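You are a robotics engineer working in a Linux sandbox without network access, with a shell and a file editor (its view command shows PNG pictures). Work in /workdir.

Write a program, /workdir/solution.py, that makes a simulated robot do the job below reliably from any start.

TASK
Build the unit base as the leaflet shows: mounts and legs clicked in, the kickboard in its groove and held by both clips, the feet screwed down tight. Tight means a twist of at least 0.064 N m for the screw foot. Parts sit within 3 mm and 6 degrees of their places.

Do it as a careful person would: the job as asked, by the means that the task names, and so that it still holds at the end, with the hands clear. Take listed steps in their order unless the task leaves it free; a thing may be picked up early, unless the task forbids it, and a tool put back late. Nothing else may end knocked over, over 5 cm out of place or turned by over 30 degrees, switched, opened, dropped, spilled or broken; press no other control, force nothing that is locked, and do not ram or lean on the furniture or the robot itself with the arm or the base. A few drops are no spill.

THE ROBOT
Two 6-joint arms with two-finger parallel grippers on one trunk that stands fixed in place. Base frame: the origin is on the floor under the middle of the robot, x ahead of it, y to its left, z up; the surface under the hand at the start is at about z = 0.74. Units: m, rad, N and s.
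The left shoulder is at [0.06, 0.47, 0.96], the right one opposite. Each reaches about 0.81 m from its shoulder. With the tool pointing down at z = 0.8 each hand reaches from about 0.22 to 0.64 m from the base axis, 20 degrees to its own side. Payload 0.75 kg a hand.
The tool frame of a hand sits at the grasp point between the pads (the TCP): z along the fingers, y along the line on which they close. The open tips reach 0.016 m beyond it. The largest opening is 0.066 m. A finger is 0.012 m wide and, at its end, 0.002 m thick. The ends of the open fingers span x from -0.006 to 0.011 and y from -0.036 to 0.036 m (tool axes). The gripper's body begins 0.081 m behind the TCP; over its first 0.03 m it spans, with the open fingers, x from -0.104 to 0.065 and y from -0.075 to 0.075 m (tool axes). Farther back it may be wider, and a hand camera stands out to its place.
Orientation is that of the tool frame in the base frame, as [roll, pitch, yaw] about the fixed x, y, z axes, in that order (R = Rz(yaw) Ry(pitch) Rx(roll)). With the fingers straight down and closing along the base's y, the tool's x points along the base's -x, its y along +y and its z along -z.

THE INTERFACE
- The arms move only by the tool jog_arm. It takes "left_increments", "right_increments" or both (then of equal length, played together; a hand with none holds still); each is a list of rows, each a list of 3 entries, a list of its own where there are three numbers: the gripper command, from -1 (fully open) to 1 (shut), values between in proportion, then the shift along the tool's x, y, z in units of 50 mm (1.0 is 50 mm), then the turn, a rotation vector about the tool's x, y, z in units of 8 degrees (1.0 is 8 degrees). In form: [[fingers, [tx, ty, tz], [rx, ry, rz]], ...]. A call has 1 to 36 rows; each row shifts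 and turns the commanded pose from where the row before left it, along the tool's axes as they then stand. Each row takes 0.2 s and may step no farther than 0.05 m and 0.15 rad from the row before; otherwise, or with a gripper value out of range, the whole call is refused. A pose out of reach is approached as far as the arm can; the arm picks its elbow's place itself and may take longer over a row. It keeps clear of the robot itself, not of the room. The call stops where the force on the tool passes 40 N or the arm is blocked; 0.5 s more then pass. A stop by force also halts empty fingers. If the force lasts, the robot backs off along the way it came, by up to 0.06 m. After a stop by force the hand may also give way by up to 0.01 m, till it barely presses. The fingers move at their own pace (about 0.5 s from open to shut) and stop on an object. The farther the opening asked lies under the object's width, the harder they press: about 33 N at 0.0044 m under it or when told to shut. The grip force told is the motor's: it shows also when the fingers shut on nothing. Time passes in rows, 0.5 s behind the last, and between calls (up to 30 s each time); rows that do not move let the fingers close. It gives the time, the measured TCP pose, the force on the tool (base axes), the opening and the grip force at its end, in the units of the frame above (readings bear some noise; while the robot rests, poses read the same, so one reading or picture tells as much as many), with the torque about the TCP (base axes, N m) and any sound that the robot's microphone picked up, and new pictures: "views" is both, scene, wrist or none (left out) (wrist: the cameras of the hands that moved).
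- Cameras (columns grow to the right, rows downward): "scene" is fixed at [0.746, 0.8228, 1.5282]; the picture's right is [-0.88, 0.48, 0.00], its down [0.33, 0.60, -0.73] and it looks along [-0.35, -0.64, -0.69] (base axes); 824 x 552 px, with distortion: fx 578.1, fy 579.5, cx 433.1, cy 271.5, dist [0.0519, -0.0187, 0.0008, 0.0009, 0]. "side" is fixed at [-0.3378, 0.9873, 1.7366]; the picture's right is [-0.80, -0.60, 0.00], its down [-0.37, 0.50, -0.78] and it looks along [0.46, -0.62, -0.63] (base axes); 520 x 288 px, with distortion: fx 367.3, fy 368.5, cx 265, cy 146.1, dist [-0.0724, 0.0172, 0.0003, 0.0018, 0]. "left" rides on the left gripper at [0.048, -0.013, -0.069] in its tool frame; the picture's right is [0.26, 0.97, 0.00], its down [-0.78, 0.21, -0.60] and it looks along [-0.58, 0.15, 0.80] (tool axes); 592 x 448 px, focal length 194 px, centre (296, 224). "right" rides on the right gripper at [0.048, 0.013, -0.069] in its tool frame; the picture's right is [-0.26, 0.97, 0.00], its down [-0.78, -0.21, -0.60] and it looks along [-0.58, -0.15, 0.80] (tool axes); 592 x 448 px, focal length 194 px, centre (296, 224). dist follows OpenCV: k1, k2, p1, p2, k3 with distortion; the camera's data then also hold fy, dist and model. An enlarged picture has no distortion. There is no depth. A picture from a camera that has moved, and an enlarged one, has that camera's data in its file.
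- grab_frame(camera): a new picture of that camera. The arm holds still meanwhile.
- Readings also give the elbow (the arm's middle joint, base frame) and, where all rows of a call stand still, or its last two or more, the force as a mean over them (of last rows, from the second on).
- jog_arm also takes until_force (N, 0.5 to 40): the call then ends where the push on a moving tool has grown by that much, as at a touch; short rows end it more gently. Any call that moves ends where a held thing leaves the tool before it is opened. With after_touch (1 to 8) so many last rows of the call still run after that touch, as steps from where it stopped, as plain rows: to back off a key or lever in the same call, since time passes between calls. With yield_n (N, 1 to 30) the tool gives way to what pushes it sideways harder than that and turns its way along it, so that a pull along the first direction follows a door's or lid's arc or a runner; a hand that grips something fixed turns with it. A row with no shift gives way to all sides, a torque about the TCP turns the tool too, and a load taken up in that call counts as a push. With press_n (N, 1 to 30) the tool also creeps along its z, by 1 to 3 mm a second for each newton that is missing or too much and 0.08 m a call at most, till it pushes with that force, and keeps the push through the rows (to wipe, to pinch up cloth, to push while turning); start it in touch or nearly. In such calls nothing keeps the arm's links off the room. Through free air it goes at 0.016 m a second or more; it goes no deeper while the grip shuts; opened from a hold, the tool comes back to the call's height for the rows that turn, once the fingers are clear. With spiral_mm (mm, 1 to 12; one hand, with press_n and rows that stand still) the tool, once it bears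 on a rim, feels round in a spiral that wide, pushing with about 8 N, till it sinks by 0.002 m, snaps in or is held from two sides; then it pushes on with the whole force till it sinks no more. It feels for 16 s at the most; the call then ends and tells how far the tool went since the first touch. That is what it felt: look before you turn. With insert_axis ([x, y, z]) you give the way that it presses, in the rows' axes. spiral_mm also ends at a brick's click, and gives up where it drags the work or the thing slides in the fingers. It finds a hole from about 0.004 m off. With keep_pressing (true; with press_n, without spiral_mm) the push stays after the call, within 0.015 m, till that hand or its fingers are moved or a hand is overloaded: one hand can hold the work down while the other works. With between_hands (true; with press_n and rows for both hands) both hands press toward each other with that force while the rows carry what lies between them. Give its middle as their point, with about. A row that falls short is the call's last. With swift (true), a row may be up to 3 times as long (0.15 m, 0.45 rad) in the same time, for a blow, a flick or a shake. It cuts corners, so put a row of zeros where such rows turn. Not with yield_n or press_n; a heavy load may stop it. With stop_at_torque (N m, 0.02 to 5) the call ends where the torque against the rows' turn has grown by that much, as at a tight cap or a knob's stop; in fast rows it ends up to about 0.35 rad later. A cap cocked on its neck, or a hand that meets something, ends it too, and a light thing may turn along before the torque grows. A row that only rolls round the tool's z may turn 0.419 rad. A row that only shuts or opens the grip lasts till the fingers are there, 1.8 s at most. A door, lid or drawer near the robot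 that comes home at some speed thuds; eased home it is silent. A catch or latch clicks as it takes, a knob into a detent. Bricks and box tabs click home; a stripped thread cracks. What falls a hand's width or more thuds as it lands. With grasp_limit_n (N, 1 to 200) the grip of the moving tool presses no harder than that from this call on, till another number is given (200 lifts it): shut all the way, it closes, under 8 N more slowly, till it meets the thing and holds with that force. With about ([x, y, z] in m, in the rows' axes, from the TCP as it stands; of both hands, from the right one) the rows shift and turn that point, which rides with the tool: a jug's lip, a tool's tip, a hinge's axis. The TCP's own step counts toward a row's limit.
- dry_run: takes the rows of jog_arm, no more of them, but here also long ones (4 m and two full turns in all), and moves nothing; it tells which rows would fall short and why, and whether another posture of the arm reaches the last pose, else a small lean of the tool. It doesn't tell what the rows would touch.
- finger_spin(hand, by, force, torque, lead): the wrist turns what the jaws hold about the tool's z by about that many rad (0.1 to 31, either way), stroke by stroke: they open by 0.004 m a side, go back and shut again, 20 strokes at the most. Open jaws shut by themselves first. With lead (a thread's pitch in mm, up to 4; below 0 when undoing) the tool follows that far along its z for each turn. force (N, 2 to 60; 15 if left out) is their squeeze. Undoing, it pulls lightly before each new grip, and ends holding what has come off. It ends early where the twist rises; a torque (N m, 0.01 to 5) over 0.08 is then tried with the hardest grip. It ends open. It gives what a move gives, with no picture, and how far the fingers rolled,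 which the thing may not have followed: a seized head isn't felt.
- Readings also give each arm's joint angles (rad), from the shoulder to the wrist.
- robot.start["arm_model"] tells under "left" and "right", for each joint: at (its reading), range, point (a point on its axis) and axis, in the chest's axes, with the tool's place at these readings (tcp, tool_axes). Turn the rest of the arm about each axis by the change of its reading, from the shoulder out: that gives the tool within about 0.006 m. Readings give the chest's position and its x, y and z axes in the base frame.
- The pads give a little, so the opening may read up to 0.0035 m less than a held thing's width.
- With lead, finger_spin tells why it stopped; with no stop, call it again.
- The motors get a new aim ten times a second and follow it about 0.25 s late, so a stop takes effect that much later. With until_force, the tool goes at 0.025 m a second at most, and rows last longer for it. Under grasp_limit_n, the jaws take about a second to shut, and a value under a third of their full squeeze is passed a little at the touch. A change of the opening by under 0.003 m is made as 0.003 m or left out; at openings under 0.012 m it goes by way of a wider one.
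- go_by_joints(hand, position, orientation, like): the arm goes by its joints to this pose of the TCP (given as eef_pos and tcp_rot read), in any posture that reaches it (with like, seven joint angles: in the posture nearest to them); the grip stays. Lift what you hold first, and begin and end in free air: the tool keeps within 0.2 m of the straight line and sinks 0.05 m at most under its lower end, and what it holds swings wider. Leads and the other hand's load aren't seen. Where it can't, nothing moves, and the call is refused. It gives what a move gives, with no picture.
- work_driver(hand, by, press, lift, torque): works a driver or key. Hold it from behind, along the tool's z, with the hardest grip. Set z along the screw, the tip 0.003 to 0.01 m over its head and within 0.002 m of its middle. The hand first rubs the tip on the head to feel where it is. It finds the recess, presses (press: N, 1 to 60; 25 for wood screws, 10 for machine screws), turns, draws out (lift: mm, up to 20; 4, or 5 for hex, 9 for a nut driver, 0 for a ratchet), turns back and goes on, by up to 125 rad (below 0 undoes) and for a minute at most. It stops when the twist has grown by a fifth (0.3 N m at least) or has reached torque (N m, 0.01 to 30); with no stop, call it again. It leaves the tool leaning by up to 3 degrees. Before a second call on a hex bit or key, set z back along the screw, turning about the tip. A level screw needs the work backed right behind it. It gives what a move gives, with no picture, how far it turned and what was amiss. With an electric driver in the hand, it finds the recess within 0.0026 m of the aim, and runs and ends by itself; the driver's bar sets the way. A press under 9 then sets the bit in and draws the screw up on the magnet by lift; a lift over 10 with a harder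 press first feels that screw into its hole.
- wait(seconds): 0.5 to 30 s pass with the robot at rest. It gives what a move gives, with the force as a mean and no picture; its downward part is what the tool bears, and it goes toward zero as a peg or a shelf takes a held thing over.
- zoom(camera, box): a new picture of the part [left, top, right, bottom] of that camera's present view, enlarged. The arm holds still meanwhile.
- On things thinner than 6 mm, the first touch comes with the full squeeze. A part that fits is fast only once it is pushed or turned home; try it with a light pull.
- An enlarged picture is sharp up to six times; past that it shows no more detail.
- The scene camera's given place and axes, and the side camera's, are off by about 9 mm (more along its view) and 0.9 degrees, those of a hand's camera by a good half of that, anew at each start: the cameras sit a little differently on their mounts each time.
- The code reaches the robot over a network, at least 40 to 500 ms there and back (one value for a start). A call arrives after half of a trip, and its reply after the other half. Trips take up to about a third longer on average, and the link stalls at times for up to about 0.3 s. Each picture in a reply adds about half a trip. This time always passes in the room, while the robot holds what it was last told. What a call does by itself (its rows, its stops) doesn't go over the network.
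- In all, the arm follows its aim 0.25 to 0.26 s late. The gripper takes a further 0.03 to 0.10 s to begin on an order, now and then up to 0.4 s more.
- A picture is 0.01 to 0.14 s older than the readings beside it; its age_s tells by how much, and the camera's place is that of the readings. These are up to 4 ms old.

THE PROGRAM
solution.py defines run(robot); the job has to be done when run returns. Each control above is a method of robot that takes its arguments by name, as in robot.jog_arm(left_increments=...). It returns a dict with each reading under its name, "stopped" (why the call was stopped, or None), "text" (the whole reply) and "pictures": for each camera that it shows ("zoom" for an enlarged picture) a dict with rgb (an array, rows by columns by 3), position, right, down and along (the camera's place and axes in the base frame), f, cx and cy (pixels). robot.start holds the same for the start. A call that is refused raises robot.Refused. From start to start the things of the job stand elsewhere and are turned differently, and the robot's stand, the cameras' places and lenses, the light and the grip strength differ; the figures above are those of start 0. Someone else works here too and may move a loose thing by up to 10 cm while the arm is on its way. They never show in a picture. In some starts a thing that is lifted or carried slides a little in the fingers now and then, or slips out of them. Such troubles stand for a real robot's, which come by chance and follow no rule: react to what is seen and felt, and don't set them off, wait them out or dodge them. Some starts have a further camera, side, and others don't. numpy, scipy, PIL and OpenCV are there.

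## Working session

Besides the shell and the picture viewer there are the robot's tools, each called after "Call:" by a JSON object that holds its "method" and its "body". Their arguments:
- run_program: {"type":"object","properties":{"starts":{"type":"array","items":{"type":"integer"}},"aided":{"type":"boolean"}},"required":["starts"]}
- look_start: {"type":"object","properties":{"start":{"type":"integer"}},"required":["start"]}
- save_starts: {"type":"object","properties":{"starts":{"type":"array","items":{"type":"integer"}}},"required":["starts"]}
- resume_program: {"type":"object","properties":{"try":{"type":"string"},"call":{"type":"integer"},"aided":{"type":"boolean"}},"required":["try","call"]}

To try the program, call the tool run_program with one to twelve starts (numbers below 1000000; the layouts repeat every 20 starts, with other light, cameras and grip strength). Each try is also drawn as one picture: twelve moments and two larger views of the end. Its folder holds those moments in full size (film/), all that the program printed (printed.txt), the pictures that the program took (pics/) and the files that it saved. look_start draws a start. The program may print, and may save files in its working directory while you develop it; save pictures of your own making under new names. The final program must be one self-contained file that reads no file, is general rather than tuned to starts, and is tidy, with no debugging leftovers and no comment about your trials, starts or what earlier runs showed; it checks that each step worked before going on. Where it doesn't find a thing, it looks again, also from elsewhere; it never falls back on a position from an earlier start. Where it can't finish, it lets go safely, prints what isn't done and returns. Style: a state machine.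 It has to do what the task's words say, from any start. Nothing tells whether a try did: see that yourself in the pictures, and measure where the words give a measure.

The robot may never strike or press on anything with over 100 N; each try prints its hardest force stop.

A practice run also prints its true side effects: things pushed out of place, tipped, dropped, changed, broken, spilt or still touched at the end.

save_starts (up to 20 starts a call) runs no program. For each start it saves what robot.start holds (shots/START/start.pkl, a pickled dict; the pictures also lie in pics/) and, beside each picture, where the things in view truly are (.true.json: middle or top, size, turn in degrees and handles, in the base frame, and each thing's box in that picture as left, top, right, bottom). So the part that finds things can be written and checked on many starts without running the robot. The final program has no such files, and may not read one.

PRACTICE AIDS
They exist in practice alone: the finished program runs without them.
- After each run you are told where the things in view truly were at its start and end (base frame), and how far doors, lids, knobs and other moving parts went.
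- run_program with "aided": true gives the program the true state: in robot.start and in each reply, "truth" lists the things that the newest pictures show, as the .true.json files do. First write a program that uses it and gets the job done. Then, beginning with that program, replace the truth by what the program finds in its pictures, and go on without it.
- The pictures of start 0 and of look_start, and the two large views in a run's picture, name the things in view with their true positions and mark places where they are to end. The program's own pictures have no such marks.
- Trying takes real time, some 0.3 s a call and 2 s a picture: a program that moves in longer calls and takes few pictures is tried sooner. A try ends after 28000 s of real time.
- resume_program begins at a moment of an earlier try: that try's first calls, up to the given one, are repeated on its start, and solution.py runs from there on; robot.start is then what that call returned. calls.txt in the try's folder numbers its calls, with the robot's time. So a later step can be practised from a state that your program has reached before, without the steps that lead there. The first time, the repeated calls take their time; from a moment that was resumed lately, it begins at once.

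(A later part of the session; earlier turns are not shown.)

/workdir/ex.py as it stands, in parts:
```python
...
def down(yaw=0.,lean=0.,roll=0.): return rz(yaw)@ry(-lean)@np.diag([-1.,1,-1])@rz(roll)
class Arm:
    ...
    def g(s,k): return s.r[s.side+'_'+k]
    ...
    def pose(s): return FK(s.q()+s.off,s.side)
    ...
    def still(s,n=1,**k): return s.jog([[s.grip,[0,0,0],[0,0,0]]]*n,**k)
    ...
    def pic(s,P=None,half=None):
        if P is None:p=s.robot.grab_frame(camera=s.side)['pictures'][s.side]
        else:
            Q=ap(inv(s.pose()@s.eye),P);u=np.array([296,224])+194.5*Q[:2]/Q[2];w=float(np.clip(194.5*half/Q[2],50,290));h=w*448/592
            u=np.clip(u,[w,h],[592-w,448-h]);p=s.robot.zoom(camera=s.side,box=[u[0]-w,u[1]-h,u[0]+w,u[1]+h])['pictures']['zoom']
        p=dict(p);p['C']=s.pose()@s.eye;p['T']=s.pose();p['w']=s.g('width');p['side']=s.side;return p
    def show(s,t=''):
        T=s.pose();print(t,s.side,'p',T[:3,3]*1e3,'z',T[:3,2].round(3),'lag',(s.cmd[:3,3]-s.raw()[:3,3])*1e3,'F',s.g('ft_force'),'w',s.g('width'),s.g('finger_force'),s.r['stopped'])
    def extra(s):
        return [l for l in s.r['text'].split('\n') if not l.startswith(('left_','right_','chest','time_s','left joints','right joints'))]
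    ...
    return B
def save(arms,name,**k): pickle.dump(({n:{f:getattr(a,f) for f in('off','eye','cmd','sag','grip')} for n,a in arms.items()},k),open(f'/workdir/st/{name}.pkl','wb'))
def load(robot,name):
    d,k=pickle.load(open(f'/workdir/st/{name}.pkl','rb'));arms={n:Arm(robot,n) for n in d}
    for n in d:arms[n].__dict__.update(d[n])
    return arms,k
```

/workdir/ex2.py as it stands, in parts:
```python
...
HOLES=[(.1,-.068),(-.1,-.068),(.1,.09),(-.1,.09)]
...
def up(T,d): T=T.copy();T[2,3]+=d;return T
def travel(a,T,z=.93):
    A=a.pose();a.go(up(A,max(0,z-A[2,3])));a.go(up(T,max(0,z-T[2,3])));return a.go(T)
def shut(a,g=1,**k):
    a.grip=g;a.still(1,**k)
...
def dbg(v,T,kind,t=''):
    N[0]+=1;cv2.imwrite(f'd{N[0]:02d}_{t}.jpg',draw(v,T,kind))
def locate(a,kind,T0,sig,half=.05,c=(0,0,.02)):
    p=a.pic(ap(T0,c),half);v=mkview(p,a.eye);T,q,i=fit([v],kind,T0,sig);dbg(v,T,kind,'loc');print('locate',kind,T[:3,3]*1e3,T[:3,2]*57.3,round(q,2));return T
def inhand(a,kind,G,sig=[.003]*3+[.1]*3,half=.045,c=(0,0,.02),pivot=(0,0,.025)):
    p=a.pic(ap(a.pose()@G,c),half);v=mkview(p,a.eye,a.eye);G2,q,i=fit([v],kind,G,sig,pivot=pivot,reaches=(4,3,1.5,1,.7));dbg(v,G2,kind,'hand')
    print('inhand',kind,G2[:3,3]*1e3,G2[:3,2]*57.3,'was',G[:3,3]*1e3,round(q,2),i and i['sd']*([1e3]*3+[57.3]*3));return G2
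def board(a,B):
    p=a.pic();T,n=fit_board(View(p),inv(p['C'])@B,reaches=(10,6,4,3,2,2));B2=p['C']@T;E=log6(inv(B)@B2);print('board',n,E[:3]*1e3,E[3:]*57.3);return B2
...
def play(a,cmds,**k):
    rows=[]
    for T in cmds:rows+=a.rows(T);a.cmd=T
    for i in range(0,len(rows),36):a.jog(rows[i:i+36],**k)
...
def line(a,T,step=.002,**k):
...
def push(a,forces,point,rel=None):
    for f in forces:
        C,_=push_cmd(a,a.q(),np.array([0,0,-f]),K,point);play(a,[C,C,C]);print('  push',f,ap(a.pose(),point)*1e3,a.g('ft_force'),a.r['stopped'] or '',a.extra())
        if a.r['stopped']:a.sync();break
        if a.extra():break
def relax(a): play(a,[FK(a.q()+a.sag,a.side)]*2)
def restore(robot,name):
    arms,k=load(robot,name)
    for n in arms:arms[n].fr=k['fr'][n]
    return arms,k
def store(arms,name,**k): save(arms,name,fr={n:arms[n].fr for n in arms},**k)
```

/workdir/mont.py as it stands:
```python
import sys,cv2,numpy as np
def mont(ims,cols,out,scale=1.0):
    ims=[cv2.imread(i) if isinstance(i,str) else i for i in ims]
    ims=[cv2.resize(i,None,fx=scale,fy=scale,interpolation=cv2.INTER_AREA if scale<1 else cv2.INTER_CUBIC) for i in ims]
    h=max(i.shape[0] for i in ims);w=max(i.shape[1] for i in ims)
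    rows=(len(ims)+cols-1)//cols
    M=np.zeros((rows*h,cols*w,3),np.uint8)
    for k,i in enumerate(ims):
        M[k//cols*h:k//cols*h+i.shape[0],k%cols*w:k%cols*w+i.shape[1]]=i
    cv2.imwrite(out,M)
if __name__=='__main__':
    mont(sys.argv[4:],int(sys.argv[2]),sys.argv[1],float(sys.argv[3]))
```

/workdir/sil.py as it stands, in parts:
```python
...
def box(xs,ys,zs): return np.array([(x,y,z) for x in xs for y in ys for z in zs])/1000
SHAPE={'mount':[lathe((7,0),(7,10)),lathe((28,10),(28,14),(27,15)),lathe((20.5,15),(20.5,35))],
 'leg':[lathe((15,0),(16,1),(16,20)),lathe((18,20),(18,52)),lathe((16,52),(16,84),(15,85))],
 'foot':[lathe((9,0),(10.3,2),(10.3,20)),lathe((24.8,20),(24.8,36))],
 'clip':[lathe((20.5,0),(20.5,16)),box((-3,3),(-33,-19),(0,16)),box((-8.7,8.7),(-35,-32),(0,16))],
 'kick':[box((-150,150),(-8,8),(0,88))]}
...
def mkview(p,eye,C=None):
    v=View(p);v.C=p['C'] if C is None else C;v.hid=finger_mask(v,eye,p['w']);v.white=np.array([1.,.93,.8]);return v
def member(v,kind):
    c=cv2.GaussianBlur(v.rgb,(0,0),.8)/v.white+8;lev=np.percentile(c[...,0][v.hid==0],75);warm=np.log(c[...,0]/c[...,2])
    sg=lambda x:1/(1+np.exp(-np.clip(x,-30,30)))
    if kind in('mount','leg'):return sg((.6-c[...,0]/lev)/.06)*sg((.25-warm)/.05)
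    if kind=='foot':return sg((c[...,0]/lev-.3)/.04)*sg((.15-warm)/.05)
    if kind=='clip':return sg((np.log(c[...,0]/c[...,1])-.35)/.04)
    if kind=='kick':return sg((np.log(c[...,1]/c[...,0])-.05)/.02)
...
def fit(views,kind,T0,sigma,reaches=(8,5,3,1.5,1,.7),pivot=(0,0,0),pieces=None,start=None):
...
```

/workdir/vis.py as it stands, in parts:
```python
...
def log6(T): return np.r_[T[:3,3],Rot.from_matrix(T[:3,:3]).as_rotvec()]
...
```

Call:
{"method": "resume_program", "body": {"try": "013_start0", "call": 246}}

```text
start 0: the program ran to its end; ended at 798 s after 303 calls; force stops 0; side effects: none; picture: runs/017_start0/film.png
truly, at the start (base frame, m): unit floor middle [0.391, 0.105, 0.749], turned -90.0 degrees; kickboard middle [0.398, 0.316, 0.789], turned 178.0 degrees; kickboard clip middle [0.386, 0.453, 0.748], turned -15.0 degrees; kickboard clip middle [0.259, 0.396, 0.748], turned 172.0 degrees; leg mount middle [0.365, 0.593, 0.757], turned 29.0 degrees; unit leg middle [0.261, -0.11, 0.758], turned -125.0 degrees; screw foot middle [0.609, -0.205, 0.758], turned 141.0 degrees; leg mount middle [0.478, 0.414, 0.764], turned -92.0 degrees; unit leg middle [0.366, -0.128, 0.782], turned -105.0 degrees; screw foot middle [0.519, -0.376, 0.758], turned 63.0 degrees; leg mount middle [0.567, 0.496, 0.764], turned -92.0 degrees; unit leg middle [0.467, -0.109, 0.758], turned -126.0 degrees; screw foot middle [0.301, -0.334, 0.758], turned -62.0 degrees; leg mount middle [0.564, 0.41, 0.764], turned -92.0 degrees; unit leg middle [0.586, -0.113, 0.758], turned 15.0 degrees; screw foot middle [0.294, -0.255, 0.758], turned -175.0 degrees
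truly, at the end (base frame, m): unit floor middle [0.391, 0.105, 0.749], turned -90.0 degrees; kickboard middle [0.398, 0.316, 0.789], turned 178.0 degrees; kickboard clip middle [0.386, 0.453, 0.748], turned -15.0 degrees; kickboard clip middle [0.259, 0.396, 0.748], turned 172.0 degrees; leg mount middle [0.323, 0.205, 0.765], turned -37.0 degrees; unit leg middle [0.261, -0.11, 0.758], turned -125.0 degrees; screw foot middle [0.609, -0.205, 0.758], turned 141.0 degrees; leg mount middle [0.323, 0.005, 0.765], turned -145.0 degrees; unit leg middle [0.323, 0.005, 0.805], turned -92.0 degrees; screw foot middle [0.519, -0.376, 0.758], turned 63.0 degrees; leg mount middle [0.567, 0.496, 0.764], turned -92.0 degrees; unit leg middle [0.467, -0.109, 0.758], turned -126.0 degrees; screw foot middle [0.301, -0.334, 0.758], turned -62.0 degrees; leg mount middle [0.564, 0.41, 0.764], turned -92.0 degrees; unit leg middle [0.586, -0.113, 0.758], turned 15.0 degrees; screw foot middle [0.294, -0.255, 0.758], turned -175.0 degrees
-0.2 slow sd [0.24 0.45 0.5  1.64 1.8  2.32] desc [-0.42  0.14 -6.01] [0.28 0.39 0.47]
-0.2 big3 sd [0.64 0.18 0.38 1.4  1.09 2.88] desc [-0.23 -0.   -5.6 ] [0.21 0.27 0.38]
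-0.2 roll sd [0.29 0.26 0.41 0.88 1.47 1.65] desc [ 0.03  0.13 -5.21] [0.26 0.27 0.57]
-0.2 rollall sd [0.59 0.46 0.34 1.63 1.47 1.39] desc [ 0.25  0.34 -5.13] [0.42 0.3  0.62]
-0.2 long sd [0.47 0.41 0.3  1.31 1.97 2.76] desc [-0.25  0.17 -6.31] [0.38 0.45 0.54]
-0.06 slow sd [0.36 0.23 0.64 2.17 2.43 1.99] desc [ 0.31  0.66 -4.34] [0.27 0.32 1.09]
-0.06 big3 sd [0.47 0.56 0.67 2.87 2.6  2.33] desc [ 0.25  0.53 -4.19] [0.34 0.45 1.03]
-0.06 roll sd [0.61 0.63 0.67 2.67 2.18 1.67] desc [ 0.61  0.87 -2.95] [0.38 0.46 1.01]
-0.06 rollall sd [0.66 0.64 1.46 2.21 3.98 1.71] desc [ 0.61  0.8  -3.37] [0.42 0.44 1.52]
-0.06 long sd [0.31 0.41 0.33 1.62 1.31 2.03] desc [ 0.44  0.73 -3.17] [0.22 0.23 1.12]
0.08 slow sd [0.22 0.39 1.19 2.67 1.07 2.68] desc [-0.02  0.38 -5.54] [0.38 0.48 1.42]
0.08 big3 sd [0.41 0.42 0.65 1.84 1.91 1.79] desc [ 0.06  0.31 -5.17] [0.26 0.3  1.13]
0.08 roll sd [0.5  0.52 1.21 2.61 1.64 1.87] desc [ 0.05  0.3  -4.73] [0.3  0.54 1.22]
0.08 rollall sd [0.51 0.4  0.84 2.53 2.78 2.14] desc [ 0.49  0.89 -3.44] [0.37 0.44 0.91]
0.08 long sd [0.48 0.56 0.23 2.08 2.47 2.19] desc [-0.14  0.24 -6.13] [0.37 0.45 0.52]
```

```bash
cd /workdir
cat >> ex2.py <<'E'
def playq(a,Q,**k): play(a,[FK(q,a.side) for q in Q],**k)
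def IKa(a,T): return ik(T[:3,3],T[:3,:3],a.side)-a.off
def settle(a,T,tol=.0007,point=(0,0,0),tries=8,d=(0,0,-.01)):
    qd=IKa(a,T);s=np.where(IKa(a,T_(p=d)@T)>=qd,1,-1);b=s*np.array([.02,.035,.028,.02,.02,.02]);lag=a.sag+s*a.fr;out=[]
    for it in range(tries):
        playq(a,[qd+lag-b*t for t in(1.2,1,.5,.25,.1,0)]);e=ap(T,point)-ap(a.pose(),point);out.append(np.linalg.norm(e*[1,1,.3])*1e3)
        a.lag=lag;a.qd=qd
        if out[-1]<tol*1e3:break
        lag=lag+(qd-a.q())*(1,.8,.6)[min(it,2)]
    a.sag=lag-s*a.fr;print('settle',np.array(out))
def follow(a,T,step=.002,**k):
    q=IKa(a,T);n=int(np.ceil(np.linalg.norm(FK(q,a.side)[:3,3]-FK(a.qd,a.side)[:3,3])/step+.01));n=max(n,int(abs(q-a.qd).max()/step/12))
    A=FK(a.qd+a.off,a.side);rv=Rot.from_matrix(A[:3,:3].T@T[:3,:3]).as_rotvec()
    playq(a,[IKa(a,T_(A[:3,:3]@Rot.from_rotvec(rv*t).as_matrix(),A[:3,3]+(T[:3,3]-A[:3,3])*t))+a.lag for t in np.arange(1,n+1)/n],**k);a.qd=q
def park(a): travel(a,T_(down(),[.33,SH[a.side][1],1.]),.97)
SHAPE['kick']+=[box((x-13,x+13),(8,16),(45,82)) for x in(-100,100)]
E
cat > solution.py <<'E'
import sys; sys.path.insert(0,'/workdir')
from ex2 import *
def run(robot):
    arms,k=restore(robot,'l1');L,R=arms.values();B=k['B'];park(R);a=L
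    M=T_(rz(np.radians(178)),(.398,.320,.745));Gt=T_(np.diag([1.,-1,-1]),(-.003,0,.088-.014));T=M@Gt
    travel(a,up(T,.09),.97);a.still();p=a.pic();v=mkview(p,a.eye);M,q,i=fit([v],'kick',M,[.008]*3+[.03]*3);dbg(v,M,'kick');print(M[:3,3]*1e3,q,i)
    T=M@Gt;a.grip=-.4;settle(a,up(T,.035),.0015);follow(a,T,.004);shut(a);a.show('kick');G=inv(a.pose())@M
    line(a,up(a.pose(),.03),.004);a.show('lifted')
    H=B@T_(p=(0,-.11205,0));T=H@inv(G);travel(a,up(T,.015),.97);a.still()
    p=a.pic();v=mkview(p,a.eye,a.eye);G2,q,i=fit([v],'kick',G,[.003,.0005,.003,.01,.05,.005],pivot=(0,0,.07),reaches=(4,3,1.5,1,.7));dbg(v,G2,'kick');print(log6(inv(G)@G2)*1e3,q,i)
    B=board(a,B);H=B@T_(p=(0,-.11205,0))
    store(arms,'k0',B=B,G=G,H=H)
    A=H@T_(rx(.15),(0,.004,.0012));settle(a,up(A@inv(G),.004),.001,G[:3,3])
    def rep(t): print(t,log6(inv(H)@a.pose()@G)*1e3,a.g('ft_force'),a.extra())
    follow(a,up(A@inv(G),-.004));rep('down')
    A=H@T_(rx(.15),(0,-.003,-.006));follow(a,A@inv(G),.001);rep('slide')
    A=H@T_(rx(0),(0,-.002,-.008));follow(a,A@inv(G),.001);rep('upright')
    A=H@T_(rx(0),(0,0,-.012));follow(a,A@inv(G),.001);rep('deep')
    push(a,(10,15,20),G[:3,3]);rep('push');relax(a);shut(a,-.4);line(a,up(a.pose(),.04),.005);a.grip=-1
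    B=board(a,B);store(arms,'k1',B=B)
E
```

```text
(no output)
```

Call:
{"method": "resume_program", "body": {"try": "013_start0", "call": 246}}

```text
start 0: the program ran to its end; ended at 372 s after 31 calls; force stops 0; side effects: none; picture: runs/018_start0/film.png
truly, at the start (base frame, m): unit floor middle [0.391, 0.105, 0.749], turned -90.0 degrees; kickboard middle [0.398, 0.316, 0.789], turned 178.0 degrees; kickboard clip middle [0.386, 0.453, 0.748], turned -15.0 degrees; kickboard clip middle [0.259, 0.396, 0.748], turned 172.0 degrees; leg mount middle [0.365, 0.593, 0.757], turned 29.0 degrees; unit leg middle [0.261, -0.11, 0.758], turned -125.0 degrees; screw foot middle [0.609, -0.205, 0.758], turned 141.0 degrees; leg mount middle [0.478, 0.414, 0.764], turned -92.0 degrees; unit leg middle [0.366, -0.128, 0.782], turned -105.0 degrees; screw foot middle [0.519, -0.376, 0.758], turned 63.0 degrees; leg mount middle [0.567, 0.496, 0.764], turned -92.0 degrees; unit leg middle [0.467, -0.109, 0.758], turned -126.0 degrees; screw foot middle [0.301, -0.334, 0.758], turned -62.0 degrees; leg mount middle [0.564, 0.41, 0.764], turned -92.0 degrees; unit leg middle [0.586, -0.113, 0.758], turned 15.0 degrees; screw foot middle [0.294, -0.255, 0.758], turned -175.0 degrees
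truly, at the end (base frame, m): unit floor middle [0.391, 0.105, 0.749], turned -90.0 degrees; kickboard middle [0.283, 0.109, 0.797], turned -90.0 degrees; kickboard clip middle [0.386, 0.453, 0.748], turned -15.0 degrees; kickboard clip middle [0.259, 0.396, 0.748], turned 172.0 degrees; leg mount middle [0.323, 0.205, 0.765], turned -37.0 degrees; unit leg middle [0.261, -0.11, 0.758], turned -125.0 degrees; screw foot middle [0.609, -0.205, 0.758], turned 141.0 degrees; leg mount middle [0.323, 0.005, 0.765], turned -145.0 degrees; unit leg middle [0.323, 0.005, 0.805], turned -92.0 degrees; screw foot middle [0.519, -0.376, 0.758], turned 63.0 degrees; leg mount middle [0.567, 0.496, 0.764], turned -92.0 degrees; unit leg middle [0.467, -0.109, 0.758], turned -126.0 degrees; screw foot middle [0.301, -0.334, 0.758], turned -62.0 degrees; leg mount middle [0.564, 0.41, 0.764], turned -92.0 degrees; unit leg middle [0.586, -0.113, 0.758], turned 15.0 degrees; screw foot middle [0.294, -0.255, 0.758], turned -175.0 degrees
[400.98 320.64 744.07] 0.6166666666666667 {'sd': array([0.01, 0.  , 0.  , 0.01, 0.02, 0.  ]), 'rms': np.float64(0.22287484525718473), 'mean': np.float64(-0.2332269013011369)}
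settle [0.61]
kick left p [401.7  318.29 818.36] z [ 0.01  0.04 -1.  ] lag [2.95 1.26 1.79] F [0.1, -1.7, 4.0] w 0.0156 32.8 None
lifted left p [399.79 319.23 845.1 ] z [ 0.    0.04 -1.  ] lag [ 9.69 -2.86 15.23] F [0.1, 0.6, -7.2] w 0.0156 33.2 None
[0. 0. 0. 0. 0. 0.] 0 None
board 54 [ 0.68 -0.94  2.35] [-0.53 -0.1  -0.01]
settle [1.56 0.78]
down [ -0.58   3.51  -2.76 149.63  -1.     1.95] [0.0, -0.9, -0.1] []
slide [ -2.44   1.39  -6.55 151.06   0.21   8.56] [1.7, -1.3, -1.4] []
upright [-4.94  1.04 -9.14 10.35  6.36 10.64] [-2.0, 4.9, 0.3] []
deep [-4.93  1.47 -9.26  5.47  6.67 12.67] [-4.7, 9.3, 9.5] []
  push 10 [279.43 108.66 750.99] [-1.1, 2.0, 10.0]  []
  push 15 [279.7  108.66 751.02] [-1.4, 1.8, 14.4]  []
  push 20 [279.8  108.95 751.01] [0.5, -0.5, 18.9]  []
push [-5.39  2.03 -9.26  8.53  9.41 12.58] [0.5, -0.5, 18.9] []
board 96 [-0.4   0.52 -0.6 ] [ 0.24 -0.33 -0.04]
```

```bash
cd /workdir; ls runs/018_start0/ runs/018_start0/pics | head -30; python3 mont.py v/a.jpg 3 0.8 runs/018_start0/d01_kick.jpg runs/018_start0/d02_kick.jpg $(ls runs/018_start0/pics/*left.png | tail -1)
```

```text
runs/018_start0/:
calls.txt
d01_.jpg
d02_.jpg
film
film.png
pics
printed.txt
solution.py

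runs/018_start0/pics:
288_zoom.json
288_zoom.png
296_left.json
296_left.png
306_left.json
306_left.png
307_left.json
307_left.png
321_left.json
321_left.png[ WARN:0@0.007] global loadsave.cpp:275 findDecoder imread_('runs/018_start0/d01_kick.jpg'): can't open/read file: check file path/integrity
[ WARN:0@0.007] global loadsave.cpp:275 findDecoder imread_('runs/018_start0/d02_kick.jpg'): can't open/read file: check file path/integrity
Traceback (most recent call last):
  File "/workdir/mont.py", line 12, in <module>
    mont(sys.argv[4:],int(sys.argv[2]),sys.argv[1],float(sys.argv[3]))
    ~~~~^^^^^^^^^^^^^^^^^^^^^^^^^^^^^^^^^^^^^^^^^^^^^^^^^^^^^^^^^^^^^^
  File "/workdir/mont.py", line 4, in mont
    ims=[cv2.resize(i,None,fx=scale,fy=scale,interpolation=cv2.INTER_AREA if scale<1 else cv2.INTER_CUBIC) for i in ims]
         ~~~~~~~~~~^^^^^^^^^^^^^^^^^^^^^^^^^^^^^^^^^^^^^^^^^^^^^^^^^^^^^^^^^^^^^^^^^^^^^^^^^^^^^^^^^^^^^^^
cv2.error: OpenCV(4.12.0) /io/opencv/modules/imgproc/src/resize.cpp:4208: error: (-215:Assertion failed) !ssize.empty() in function 'resize'
```

```bash
cd /workdir; python3 mont.py v/a.jpg 3 0.8 runs/018_start0/d01_.jpg runs/018_start0/d02_.jpg runs/018_start0/pics/321_left.png
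```

```text
(no output)
```

View /workdir/v/a.jpg

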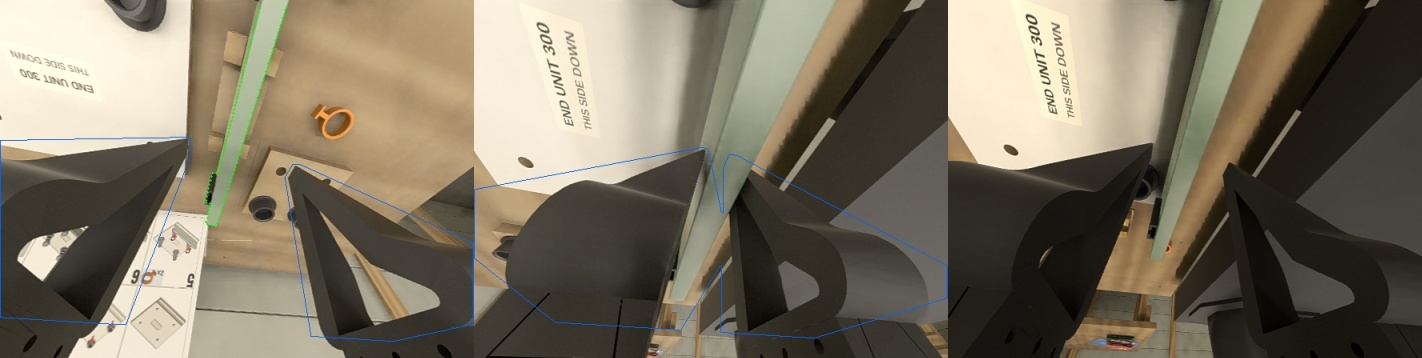

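```bash
cd /workdir
python3 - <<'E'
import re
s=open('sil.py').read()
s=s.replace("if kind=='clip':return sg((np.log(c[...,0]/c[...,1])-.35)/.04)","if kind=='clip':return sg((warm-.75)/.08)")
open('sil.py','w').write(s)
E
cat > solution.py <<'E'
import sys; sys.path.insert(0,'/workdir')
from ex2 import *
def run(robot):
    arms,k=restore(robot,'k1');L,R=arms.values();B=k['B'];a=L
    M=B@T_(p=(0,-.112,-.005));Gt=T_(np.diag([1.,-1,-1]),(-.003,0,.088-.014));T=M@Gt
    a.grip=-.4;settle(a,up(T,.035),.0015);follow(a,T,.004);shut(a);line(a,T_(p=(0,-.004,0))@a.pose(),.001);a.show('shift');relax(a);shut(a,-.4);line(a,up(a.pose(),.04),.005);a.grip=-1
    M=T_(rz(np.radians(-15)),(.386,.453,.74))@T_(p=(0,.0073,0));Gt=T_(rz(np.pi/2)@np.diag([1.,-1,-1]),(0,-.003,.018));T=M@Gt
    travel(a,up(T,.05),.96);a.still();M=locate(a,'clip',M,[.008]*3+[.01,.01,.1],c=(0,0,.01));T=M@Gt
    settle(a,up(T,.025),.0012);follow(a,T,.004);shut(a);a.show('clip');G=inv(a.pose())@M
    line(a,up(a.pose(),.03),.004)
    H=B@T_(p=(*HOLES[0],.0895));T=H@inv(G);travel(a,up(T,.015),.93);a.still()
    G=inhand(a,'clip',G,c=(0,0,.01),pivot=(0,0,.008));B=board(a,B);H=B@T_(p=(*HOLES[0],.0895));T=H@inv(G)
    def rep(t): print(t,log6(inv(H)@a.pose()@G)*1e3,a.g('ft_force'),a.extra())
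    settle(a,up(T,.005),.0007,G[:3,3]);store(arms,'c0p',B=B,G=G,H=H)
    for d in(.004,.01,.016,.022,.028,.034):follow(a,up(T,-d));rep(d)
    push(a,(10,15,20,25,30),G[:3,3]);rep('push');relax(a);shut(a,-1);line(a,up(a.pose(),.05),.005);a.pic()
E
```

```text
(no output)
```

Call:
{"method": "resume_program", "body": {"try": "018_start0", "call": 321}}

```text
refused: call: 1 to 277 in that try
```

Call:
{"method": "resume_program", "body": {"try": "018_start0", "call": 277}}

```text
start 0: the program crashed; ended at 414 s after 25 calls; force stops 0; side effects: none; picture: runs/019_start0/film.png
truly, at the start (base frame, m): unit floor middle [0.391, 0.105, 0.749], turned -90.0 degrees; kickboard middle [0.398, 0.316, 0.789], turned 178.0 degrees; kickboard clip middle [0.386, 0.453, 0.748], turned -15.0 degrees; kickboard clip middle [0.259, 0.396, 0.748], turned 172.0 degrees; leg mount middle [0.365, 0.593, 0.757], turned 29.0 degrees; unit leg middle [0.261, -0.11, 0.758], turned -125.0 degrees; screw foot middle [0.609, -0.205, 0.758], turned 141.0 degrees; leg mount middle [0.478, 0.414, 0.764], turned -92.0 degrees; unit leg middle [0.366, -0.128, 0.782], turned -105.0 degrees; screw foot middle [0.519, -0.376, 0.758], turned 63.0 degrees; leg mount middle [0.567, 0.496, 0.764], turned -92.0 degrees; unit leg middle [0.467, -0.109, 0.758], turned -126.0 degrees; screw foot middle [0.301, -0.334, 0.758], turned -62.0 degrees; leg mount middle [0.564, 0.41, 0.764], turned -92.0 degrees; unit leg middle [0.586, -0.113, 0.758], turned 15.0 degrees; screw foot middle [0.294, -0.255, 0.758], turned -175.0 degrees
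truly, at the end (base frame, m): unit floor middle [0.391, 0.105, 0.749], turned -90.0 degrees; kickboard middle [0.284, 0.107, 0.797], turned -90.0 degrees; kickboard clip middle [0.386, 0.453, 0.748], turned -15.0 degrees; kickboard clip middle [0.259, 0.396, 0.748], turned 172.0 degrees; leg mount middle [0.323, 0.205, 0.765], turned -37.0 degrees; unit leg middle [0.261, -0.11, 0.758], turned -125.0 degrees; screw foot middle [0.609, -0.205, 0.758], turned 141.0 degrees; leg mount middle [0.323, 0.005, 0.765], turned -145.0 degrees; unit leg middle [0.323, 0.005, 0.805], turned -92.0 degrees; screw foot middle [0.519, -0.376, 0.758], turned 63.0 degrees; leg mount middle [0.567, 0.496, 0.764], turned -92.0 degrees; unit leg middle [0.467, -0.109, 0.758], turned -126.0 degrees; screw foot middle [0.301, -0.334, 0.758], turned -62.0 degrees; leg mount middle [0.564, 0.41, 0.764], turned -92.0 degrees; unit leg middle [0.586, -0.113, 0.758], turned 15.0 degrees; screw foot middle [0.294, -0.255, 0.758], turned -175.0 degrees
settle [1.51 0.64]
shift left p [280.2  106.77 827.58] z [-0.01 -0.   -1.  ] lag [ 1.58 -7.53  5.21] F [-3.1, 7.4, 2.8] w 0.0156 33.3 None
locate clip [391.16 460.01 738.03] [ 0.19  0.09 57.3 ] 1.0
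settle [271.31 271.23 270.07 258.13 305.7  349.72 350.43  95.12]
clip left p [388.27 367.14 876.21] z [-0.26  0.07 -0.96] lag [ -17.06 -405.95  -44.62] F [-0.3, 0.6, 1.8] w 0.0 24.0 None
Traceback (most recent call last):
  File "solution.py", line 11, in run
    H=B@T_(p=(*HOLES[0],.0895));T=H@inv(G);travel(a,up(T,.015),.93);a.still()
                                           ~~~~~~^^^^^^^^^^^^^^^^^^
  File "/workdir/ex2.py", line 7, in travel
    A=a.pose();a.go(up(A,max(0,z-A[2,3])));a.go(up(T,max(0,z-T[2,3])));return a.go(T)
                                           ~~~~^^^^^^^^^^^^^^^^^^^^^^^
  File "/workdir/ex.py", line 38, in go
    qd=ik(T[:3,3],T[:3,:3],s.side)-s.off
       ~~~~~~~~~~~~~~~~~~~~~~~~~~~^~~~~~
TypeError: unsupported operand type(s) for -: 'NoneType' and 'float'
```

```bash
cd /workdir; sed -i 's/Gt=T_(rz(np.pi\/2)@np.diag(\[1.,-1,-1\]),(0,-.003,.018))/Gt=T_(rz(-np.pi\/2)@np.diag([1.,-1,-1]),(0,.003,.018))/' solution.py; python3 - <<'E'
from ex2 import *
for s in(1,-1):
    Gt=T_(rz(s*np.pi/2)@np.diag([1.,-1,-1]),(0,.003,.018))
    for M in(T_(rz(np.radians(-15)),(.386,.453,.74)),T_(rz(-np.pi/2),(.323,.005,.85))):T=M@Gt;print(s,ik(T[:3,3],T[:3,:3],'left'))
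E
```

```text
1 [-0.04  0.4   2.2   0.    0.55  1.79]
1 [-1.05  0.73  1.09  0.    1.32  2.09]
-1 [-0.04  0.4   2.2   0.    0.55 -1.35]
-1 [-1.05  0.73  1.09  0.    1.32 -1.05]
```

Call:
{"method": "resume_program", "body": {"try": "018_start0", "call": 277}}

```text
start 0: the program ran to its end; ended at 431 s after 40 calls; force stops 0; side effects: none; picture: runs/020_start0/film.png
truly, at the start (base frame, m): unit floor middle [0.391, 0.105, 0.749], turned -90.0 degrees; kickboard middle [0.398, 0.316, 0.789], turned 178.0 degrees; kickboard clip middle [0.386, 0.453, 0.748], turned -15.0 degrees; kickboard clip middle [0.259, 0.396, 0.748], turned 172.0 degrees; leg mount middle [0.365, 0.593, 0.757], turned 29.0 degrees; unit leg middle [0.261, -0.11, 0.758], turned -125.0 degrees; screw foot middle [0.609, -0.205, 0.758], turned 141.0 degrees; leg mount middle [0.478, 0.414, 0.764], turned -92.0 degrees; unit leg middle [0.366, -0.128, 0.782], turned -105.0 degrees; screw foot middle [0.519, -0.376, 0.758], turned 63.0 degrees; leg mount middle [0.567, 0.496, 0.764], turned -92.0 degrees; unit leg middle [0.467, -0.109, 0.758], turned -126.0 degrees; screw foot middle [0.301, -0.334, 0.758], turned -62.0 degrees; leg mount middle [0.564, 0.41, 0.764], turned -92.0 degrees; unit leg middle [0.586, -0.113, 0.758], turned 15.0 degrees; screw foot middle [0.294, -0.255, 0.758], turned -175.0 degrees
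truly, at the end (base frame, m): unit floor middle [0.391, 0.105, 0.749], turned -90.0 degrees; kickboard middle [0.283, 0.104, 0.797], turned -90.0 degrees; kickboard clip middle [0.316, 0.005, 0.822], turned -90.0 degrees; kickboard clip middle [0.259, 0.396, 0.748], turned 172.0 degrees; leg mount middle [0.323, 0.205, 0.765], turned -37.0 degrees; unit leg middle [0.261, -0.11, 0.758], turned -125.0 degrees; screw foot middle [0.609, -0.205, 0.758], turned 141.0 degrees; leg mount middle [0.323, 0.005, 0.765], turned -145.0 degrees; unit leg middle [0.323, 0.005, 0.805], turned -92.0 degrees; screw foot middle [0.519, -0.376, 0.758], turned 63.0 degrees; leg mount middle [0.567, 0.496, 0.764], turned -92.0 degrees; unit leg middle [0.467, -0.109, 0.758], turned -126.0 degrees; screw foot middle [0.301, -0.334, 0.758], turned -62.0 degrees; leg mount middle [0.564, 0.41, 0.764], turned -92.0 degrees; unit leg middle [0.586, -0.113, 0.758], turned 15.0 degrees; screw foot middle [0.294, -0.255, 0.758], turned -175.0 degrees
settle [1.49]
shift left p [278.81 101.64 830.28] z [ 0. -0. -1.] lag [ 1.26 -7.13  7.58] F [-3.5, 6.4, -1.8] w 0.0156 33.3 None
locate clip [390.91 456.78 741.53] [ 0.11  0.19 57.3 ] 1.0
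settle [1.92 0.75]
clip left p [391.73 461.12 759.07] z [-0.   -0.01 -1.  ] lag [0.86 1.08 0.01] F [0.6, 0.2, 7.8] w 0.0398 33.0 None
inhand clip [ 3.1  -0.06 17.71] [  0.01  -0.5  -57.3 ] was [ 4.32 -0.32 17.56] 0.98 [0.08 0.09 0.16 0.36 0.5  0.25]
board 191 [-0.13  0.53 -1.65] [-0.05  0.46  0.08]
settle [0.82 0.32]
0.004 [-0.02  0.15 -3.99 -1.79  0.33  0.36] [0.2, -2.5, 1.5] []
0.01 [-0.22  0.85 -9.89 -1.84  0.27  0.09] [0.1, -2.1, 2.5] []
0.016 [ -0.64   0.52 -15.92  -3.69   0.62  -0.03] [-0.1, -0.9, 1.9] []
0.022 [ -0.91   0.57 -21.92  -3.66   0.27   1.59] [0.2, -1.7, 2.0] []
0.028 [ -0.46   0.49 -27.44  -3.77   0.28   1.38] [0.2, -0.9, 2.5] []
0.034 [ -0.96   0.83 -32.85  -2.94  -1.01   1.28] [1.4, -2.6, 6.1] []
  push 10 [323.2    5.01 814.05] [2.3, -5.3, 11.9]  []
  push 15 [323.21   5.01 814.05] [3.1, -5.1, 15.4]  []
  push 20 [323.26   5.02 813.9 ] [-0.4, -0.7, 17.9]  []
  push 25 [323.35   5.03 813.81] [-0.6, 4.2, 21.4]  []
  push 30 [323.49   5.03 813.7 ] [3.1, -5.4, 28.9]  []
push [ -1.31   1.1  -33.32  -2.01   0.09   2.12] [3.1, -5.4, 28.9] []
```

```bash
cd /workdir
cat > lay.py <<'E'
import json,glob,pickle,numpy as np
def truth(s):
    seen={}
    for f in sorted(glob.glob(f'/workdir/shots/{s}/pics/*.true.json')):
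        d=json.load(open(f));d=d if isinstance(d,list) else d['things'] if 'things' in d else list(d.values())[0]
        for t in d:seen[(t['name'],tuple(t['centre']))]=t
    return list(seen.values())
if __name__=='__main__':
  for s in range(20):
    st=pickle.load(open(f'shots/{s}/start.pkl','rb'));T=truth(s)
    b=[t for t in T if t['name']=='unit floor'][0]
    legs=[t for t in T if t['name']=='unit leg']
    f=lambda t:'(%d,%d,%d y%d t%d)'%(*(np.array(t['centre'])*1e3),t['yaw'],t['tilt'])
    print(s,len(T),st['chest position'],'' if np.allclose(st['chest axes'],np.eye(3)) else st['chest axes'],f(b),'L',*map(f,legs))
E
python3 lay.py
```

```text
0 16 [0.0, -0.0001, 0.9601]  (391,105,749 y-90 t0) L (261,-110,758 y-125 t90) (366,-128,782 y-105 t0) (467,-109,758 y-126 t90) (586,-113,758 y15 t90)
1 16 [0.0001, 0.0001, 0.9599] [[1.0, 0.0004, 0.0], [-0.0004, 1.0, 0.0], [0.0, 0.0, 1.0]] (385,63,749 y-91 t0) L (230,-166,758 y-132 t90) (335,-148,758 y-44 t90) (436,-135,782 y-87 t0) (500,-154,782 y-88 t0)
2 16 [-0.0001, -0.0, 0.9601]  (510,-53,749 y-87 t0) L (317,-246,782 y-95 t0) (317,-167,782 y-87 t0) (443,-276,758 y151 t90) (641,-298,758 y103 t90)
3 16 [0.0, 0.0, 0.96]  (379,66,749 y-87 t0) L (267,-157,758 y106 t90) (350,-149,758 y58 t90) (420,-160,758 y-33 t90) (582,-123,758 y-45 t90)
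4 16 [-0.0, 0.0001, 0.96]  (385,-44,749 y-92 t0) L (285,-305,758 y174 t90) (317,-236,758 y-176 t90) (426,-258,758 y-35 t90) (561,-271,758 y174 t90)
5 16 [-0.0001, 0.0001, 0.9599]  (458,101,749 y-90 t0) L (277,-193,758 y108 t90) (354,-159,758 y-103 t90) (466,-139,758 y-3 t90) (607,-99,758 y60 t90)
6 16 [0.0, 0.0, 0.9599]  (400,16,749 y-91 t0) L (212,-170,782 y-98 t0) (345,-199,758 y11 t90) (488,-211,758 y167 t90) (586,-145,758 y-96 t90)
7 16 [-0.0, -0.0001, 0.9601]  (435,13,749 y-91 t0) L (292,-263,758 y84 t90) (358,-233,758 y79 t90) (430,-200,782 y-75 t0) (624,-166,758 y-132 t90)
8 16 [0.0001, 0.0001, 0.96]  (361,108,749 y-92 t0) L (289,-85,758 y176 t90) (284,-162,758 y-6 t90) (388,-122,758 y-68 t90) (598,-125,758 y179 t90)
9 16 [-0.0002, 0.0001, 0.9601] [[1.0, 0.0004, 0.0], [-0.0004, 1.0, 0.0], [0.0, 0.0, 1.0]] (481,57,749 y-89 t0) L (349,-158,758 y67 t90) (477,-155,758 y1 t90) (534,-141,758 y50 t90) (633,-169,782 y-57 t0)
10 16 [-0.0002, -0.0002, 0.9598]  (500,101,749 y81 t0) L (349,-129,758 y-28 t90) (468,-114,782 y-92 t0) (558,-129,758 y-8 t90) (705,-186,758 y-164 t90)
11 16 [0.0001, 0.0002, 0.96]  (458,110,749 y-87 t0) L (382,-143,758 y5 t90) (480,-108,758 y75 t90) (551,-104,758 y-118 t90) (750,-213,758 y-83 t90)
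12 16 [0.0001, 0.0, 0.96]  (424,122,749 y-89 t0) L (282,-86,758 y-166 t90) (331,-133,758 y3 t90) (499,-95,758 y-126 t90) (591,-133,758 y86 t90)
13 16 [0.0, 0.0001, 0.9601]  (432,16,749 y177 t0) L (265,-217,782 y-116 t0) (381,-221,758 y-5 t90) (492,-224,758 y-129 t90) (552,-228,782 y-84 t0)
14 16 [0.0, -0.0001, 0.9602]  (482,107,749 y-86 t0) L (301,-50,758 y82 t90) (376,-92,758 y-138 t90) (464,-115,782 y-116 t0) (620,-210,758 y-130 t90)
15 16 [0.0001, -0.0, 0.96]  (412,4,749 y-94 t0) L (289,-205,782 y-90 t0) (373,-201,782 y-97 t0) (452,-226,782 y-97 t0) (535,-215,758 y15 t90)
16 16 [0.0001, 0.0, 0.9601]  (433,24,749 y-90 t0) L (335,-322,758 y64 t90) (361,-208,782 y-86 t0) (419,-236,782 y-62 t0) (526,-187,758 y31 t90)
17 16 [-0.0001, -0.0001, 0.96]  (413,66,749 y-93 t0) L (318,-206,758 y127 t90) (412,-153,758 y131 t90) (477,-149,758 y82 t90) (620,-37,758 y0 t90)
18 16 [-0.0001, -0.0002, 0.96]  (492,-46,749 y-86 t0) L (314,-309,758 y120 t90) (286,-138,782 y-67 t0) (442,-275,782 y-75 t0) (615,-260,758 y-169 t90)
19 16 [-0.0001, 0.0002, 0.9598] [[1.0, 0.0004, 0.0], [-0.0004, 1.0, 0.0], [0.0, 0.0, 1.0]] (477,108,749 y-96 t0) L (311,-126,758 y-73 t90) (380,-129,782 y-114 t0) (454,-139,782 y-93 t0) (605,-177,758 y6 t90)
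```

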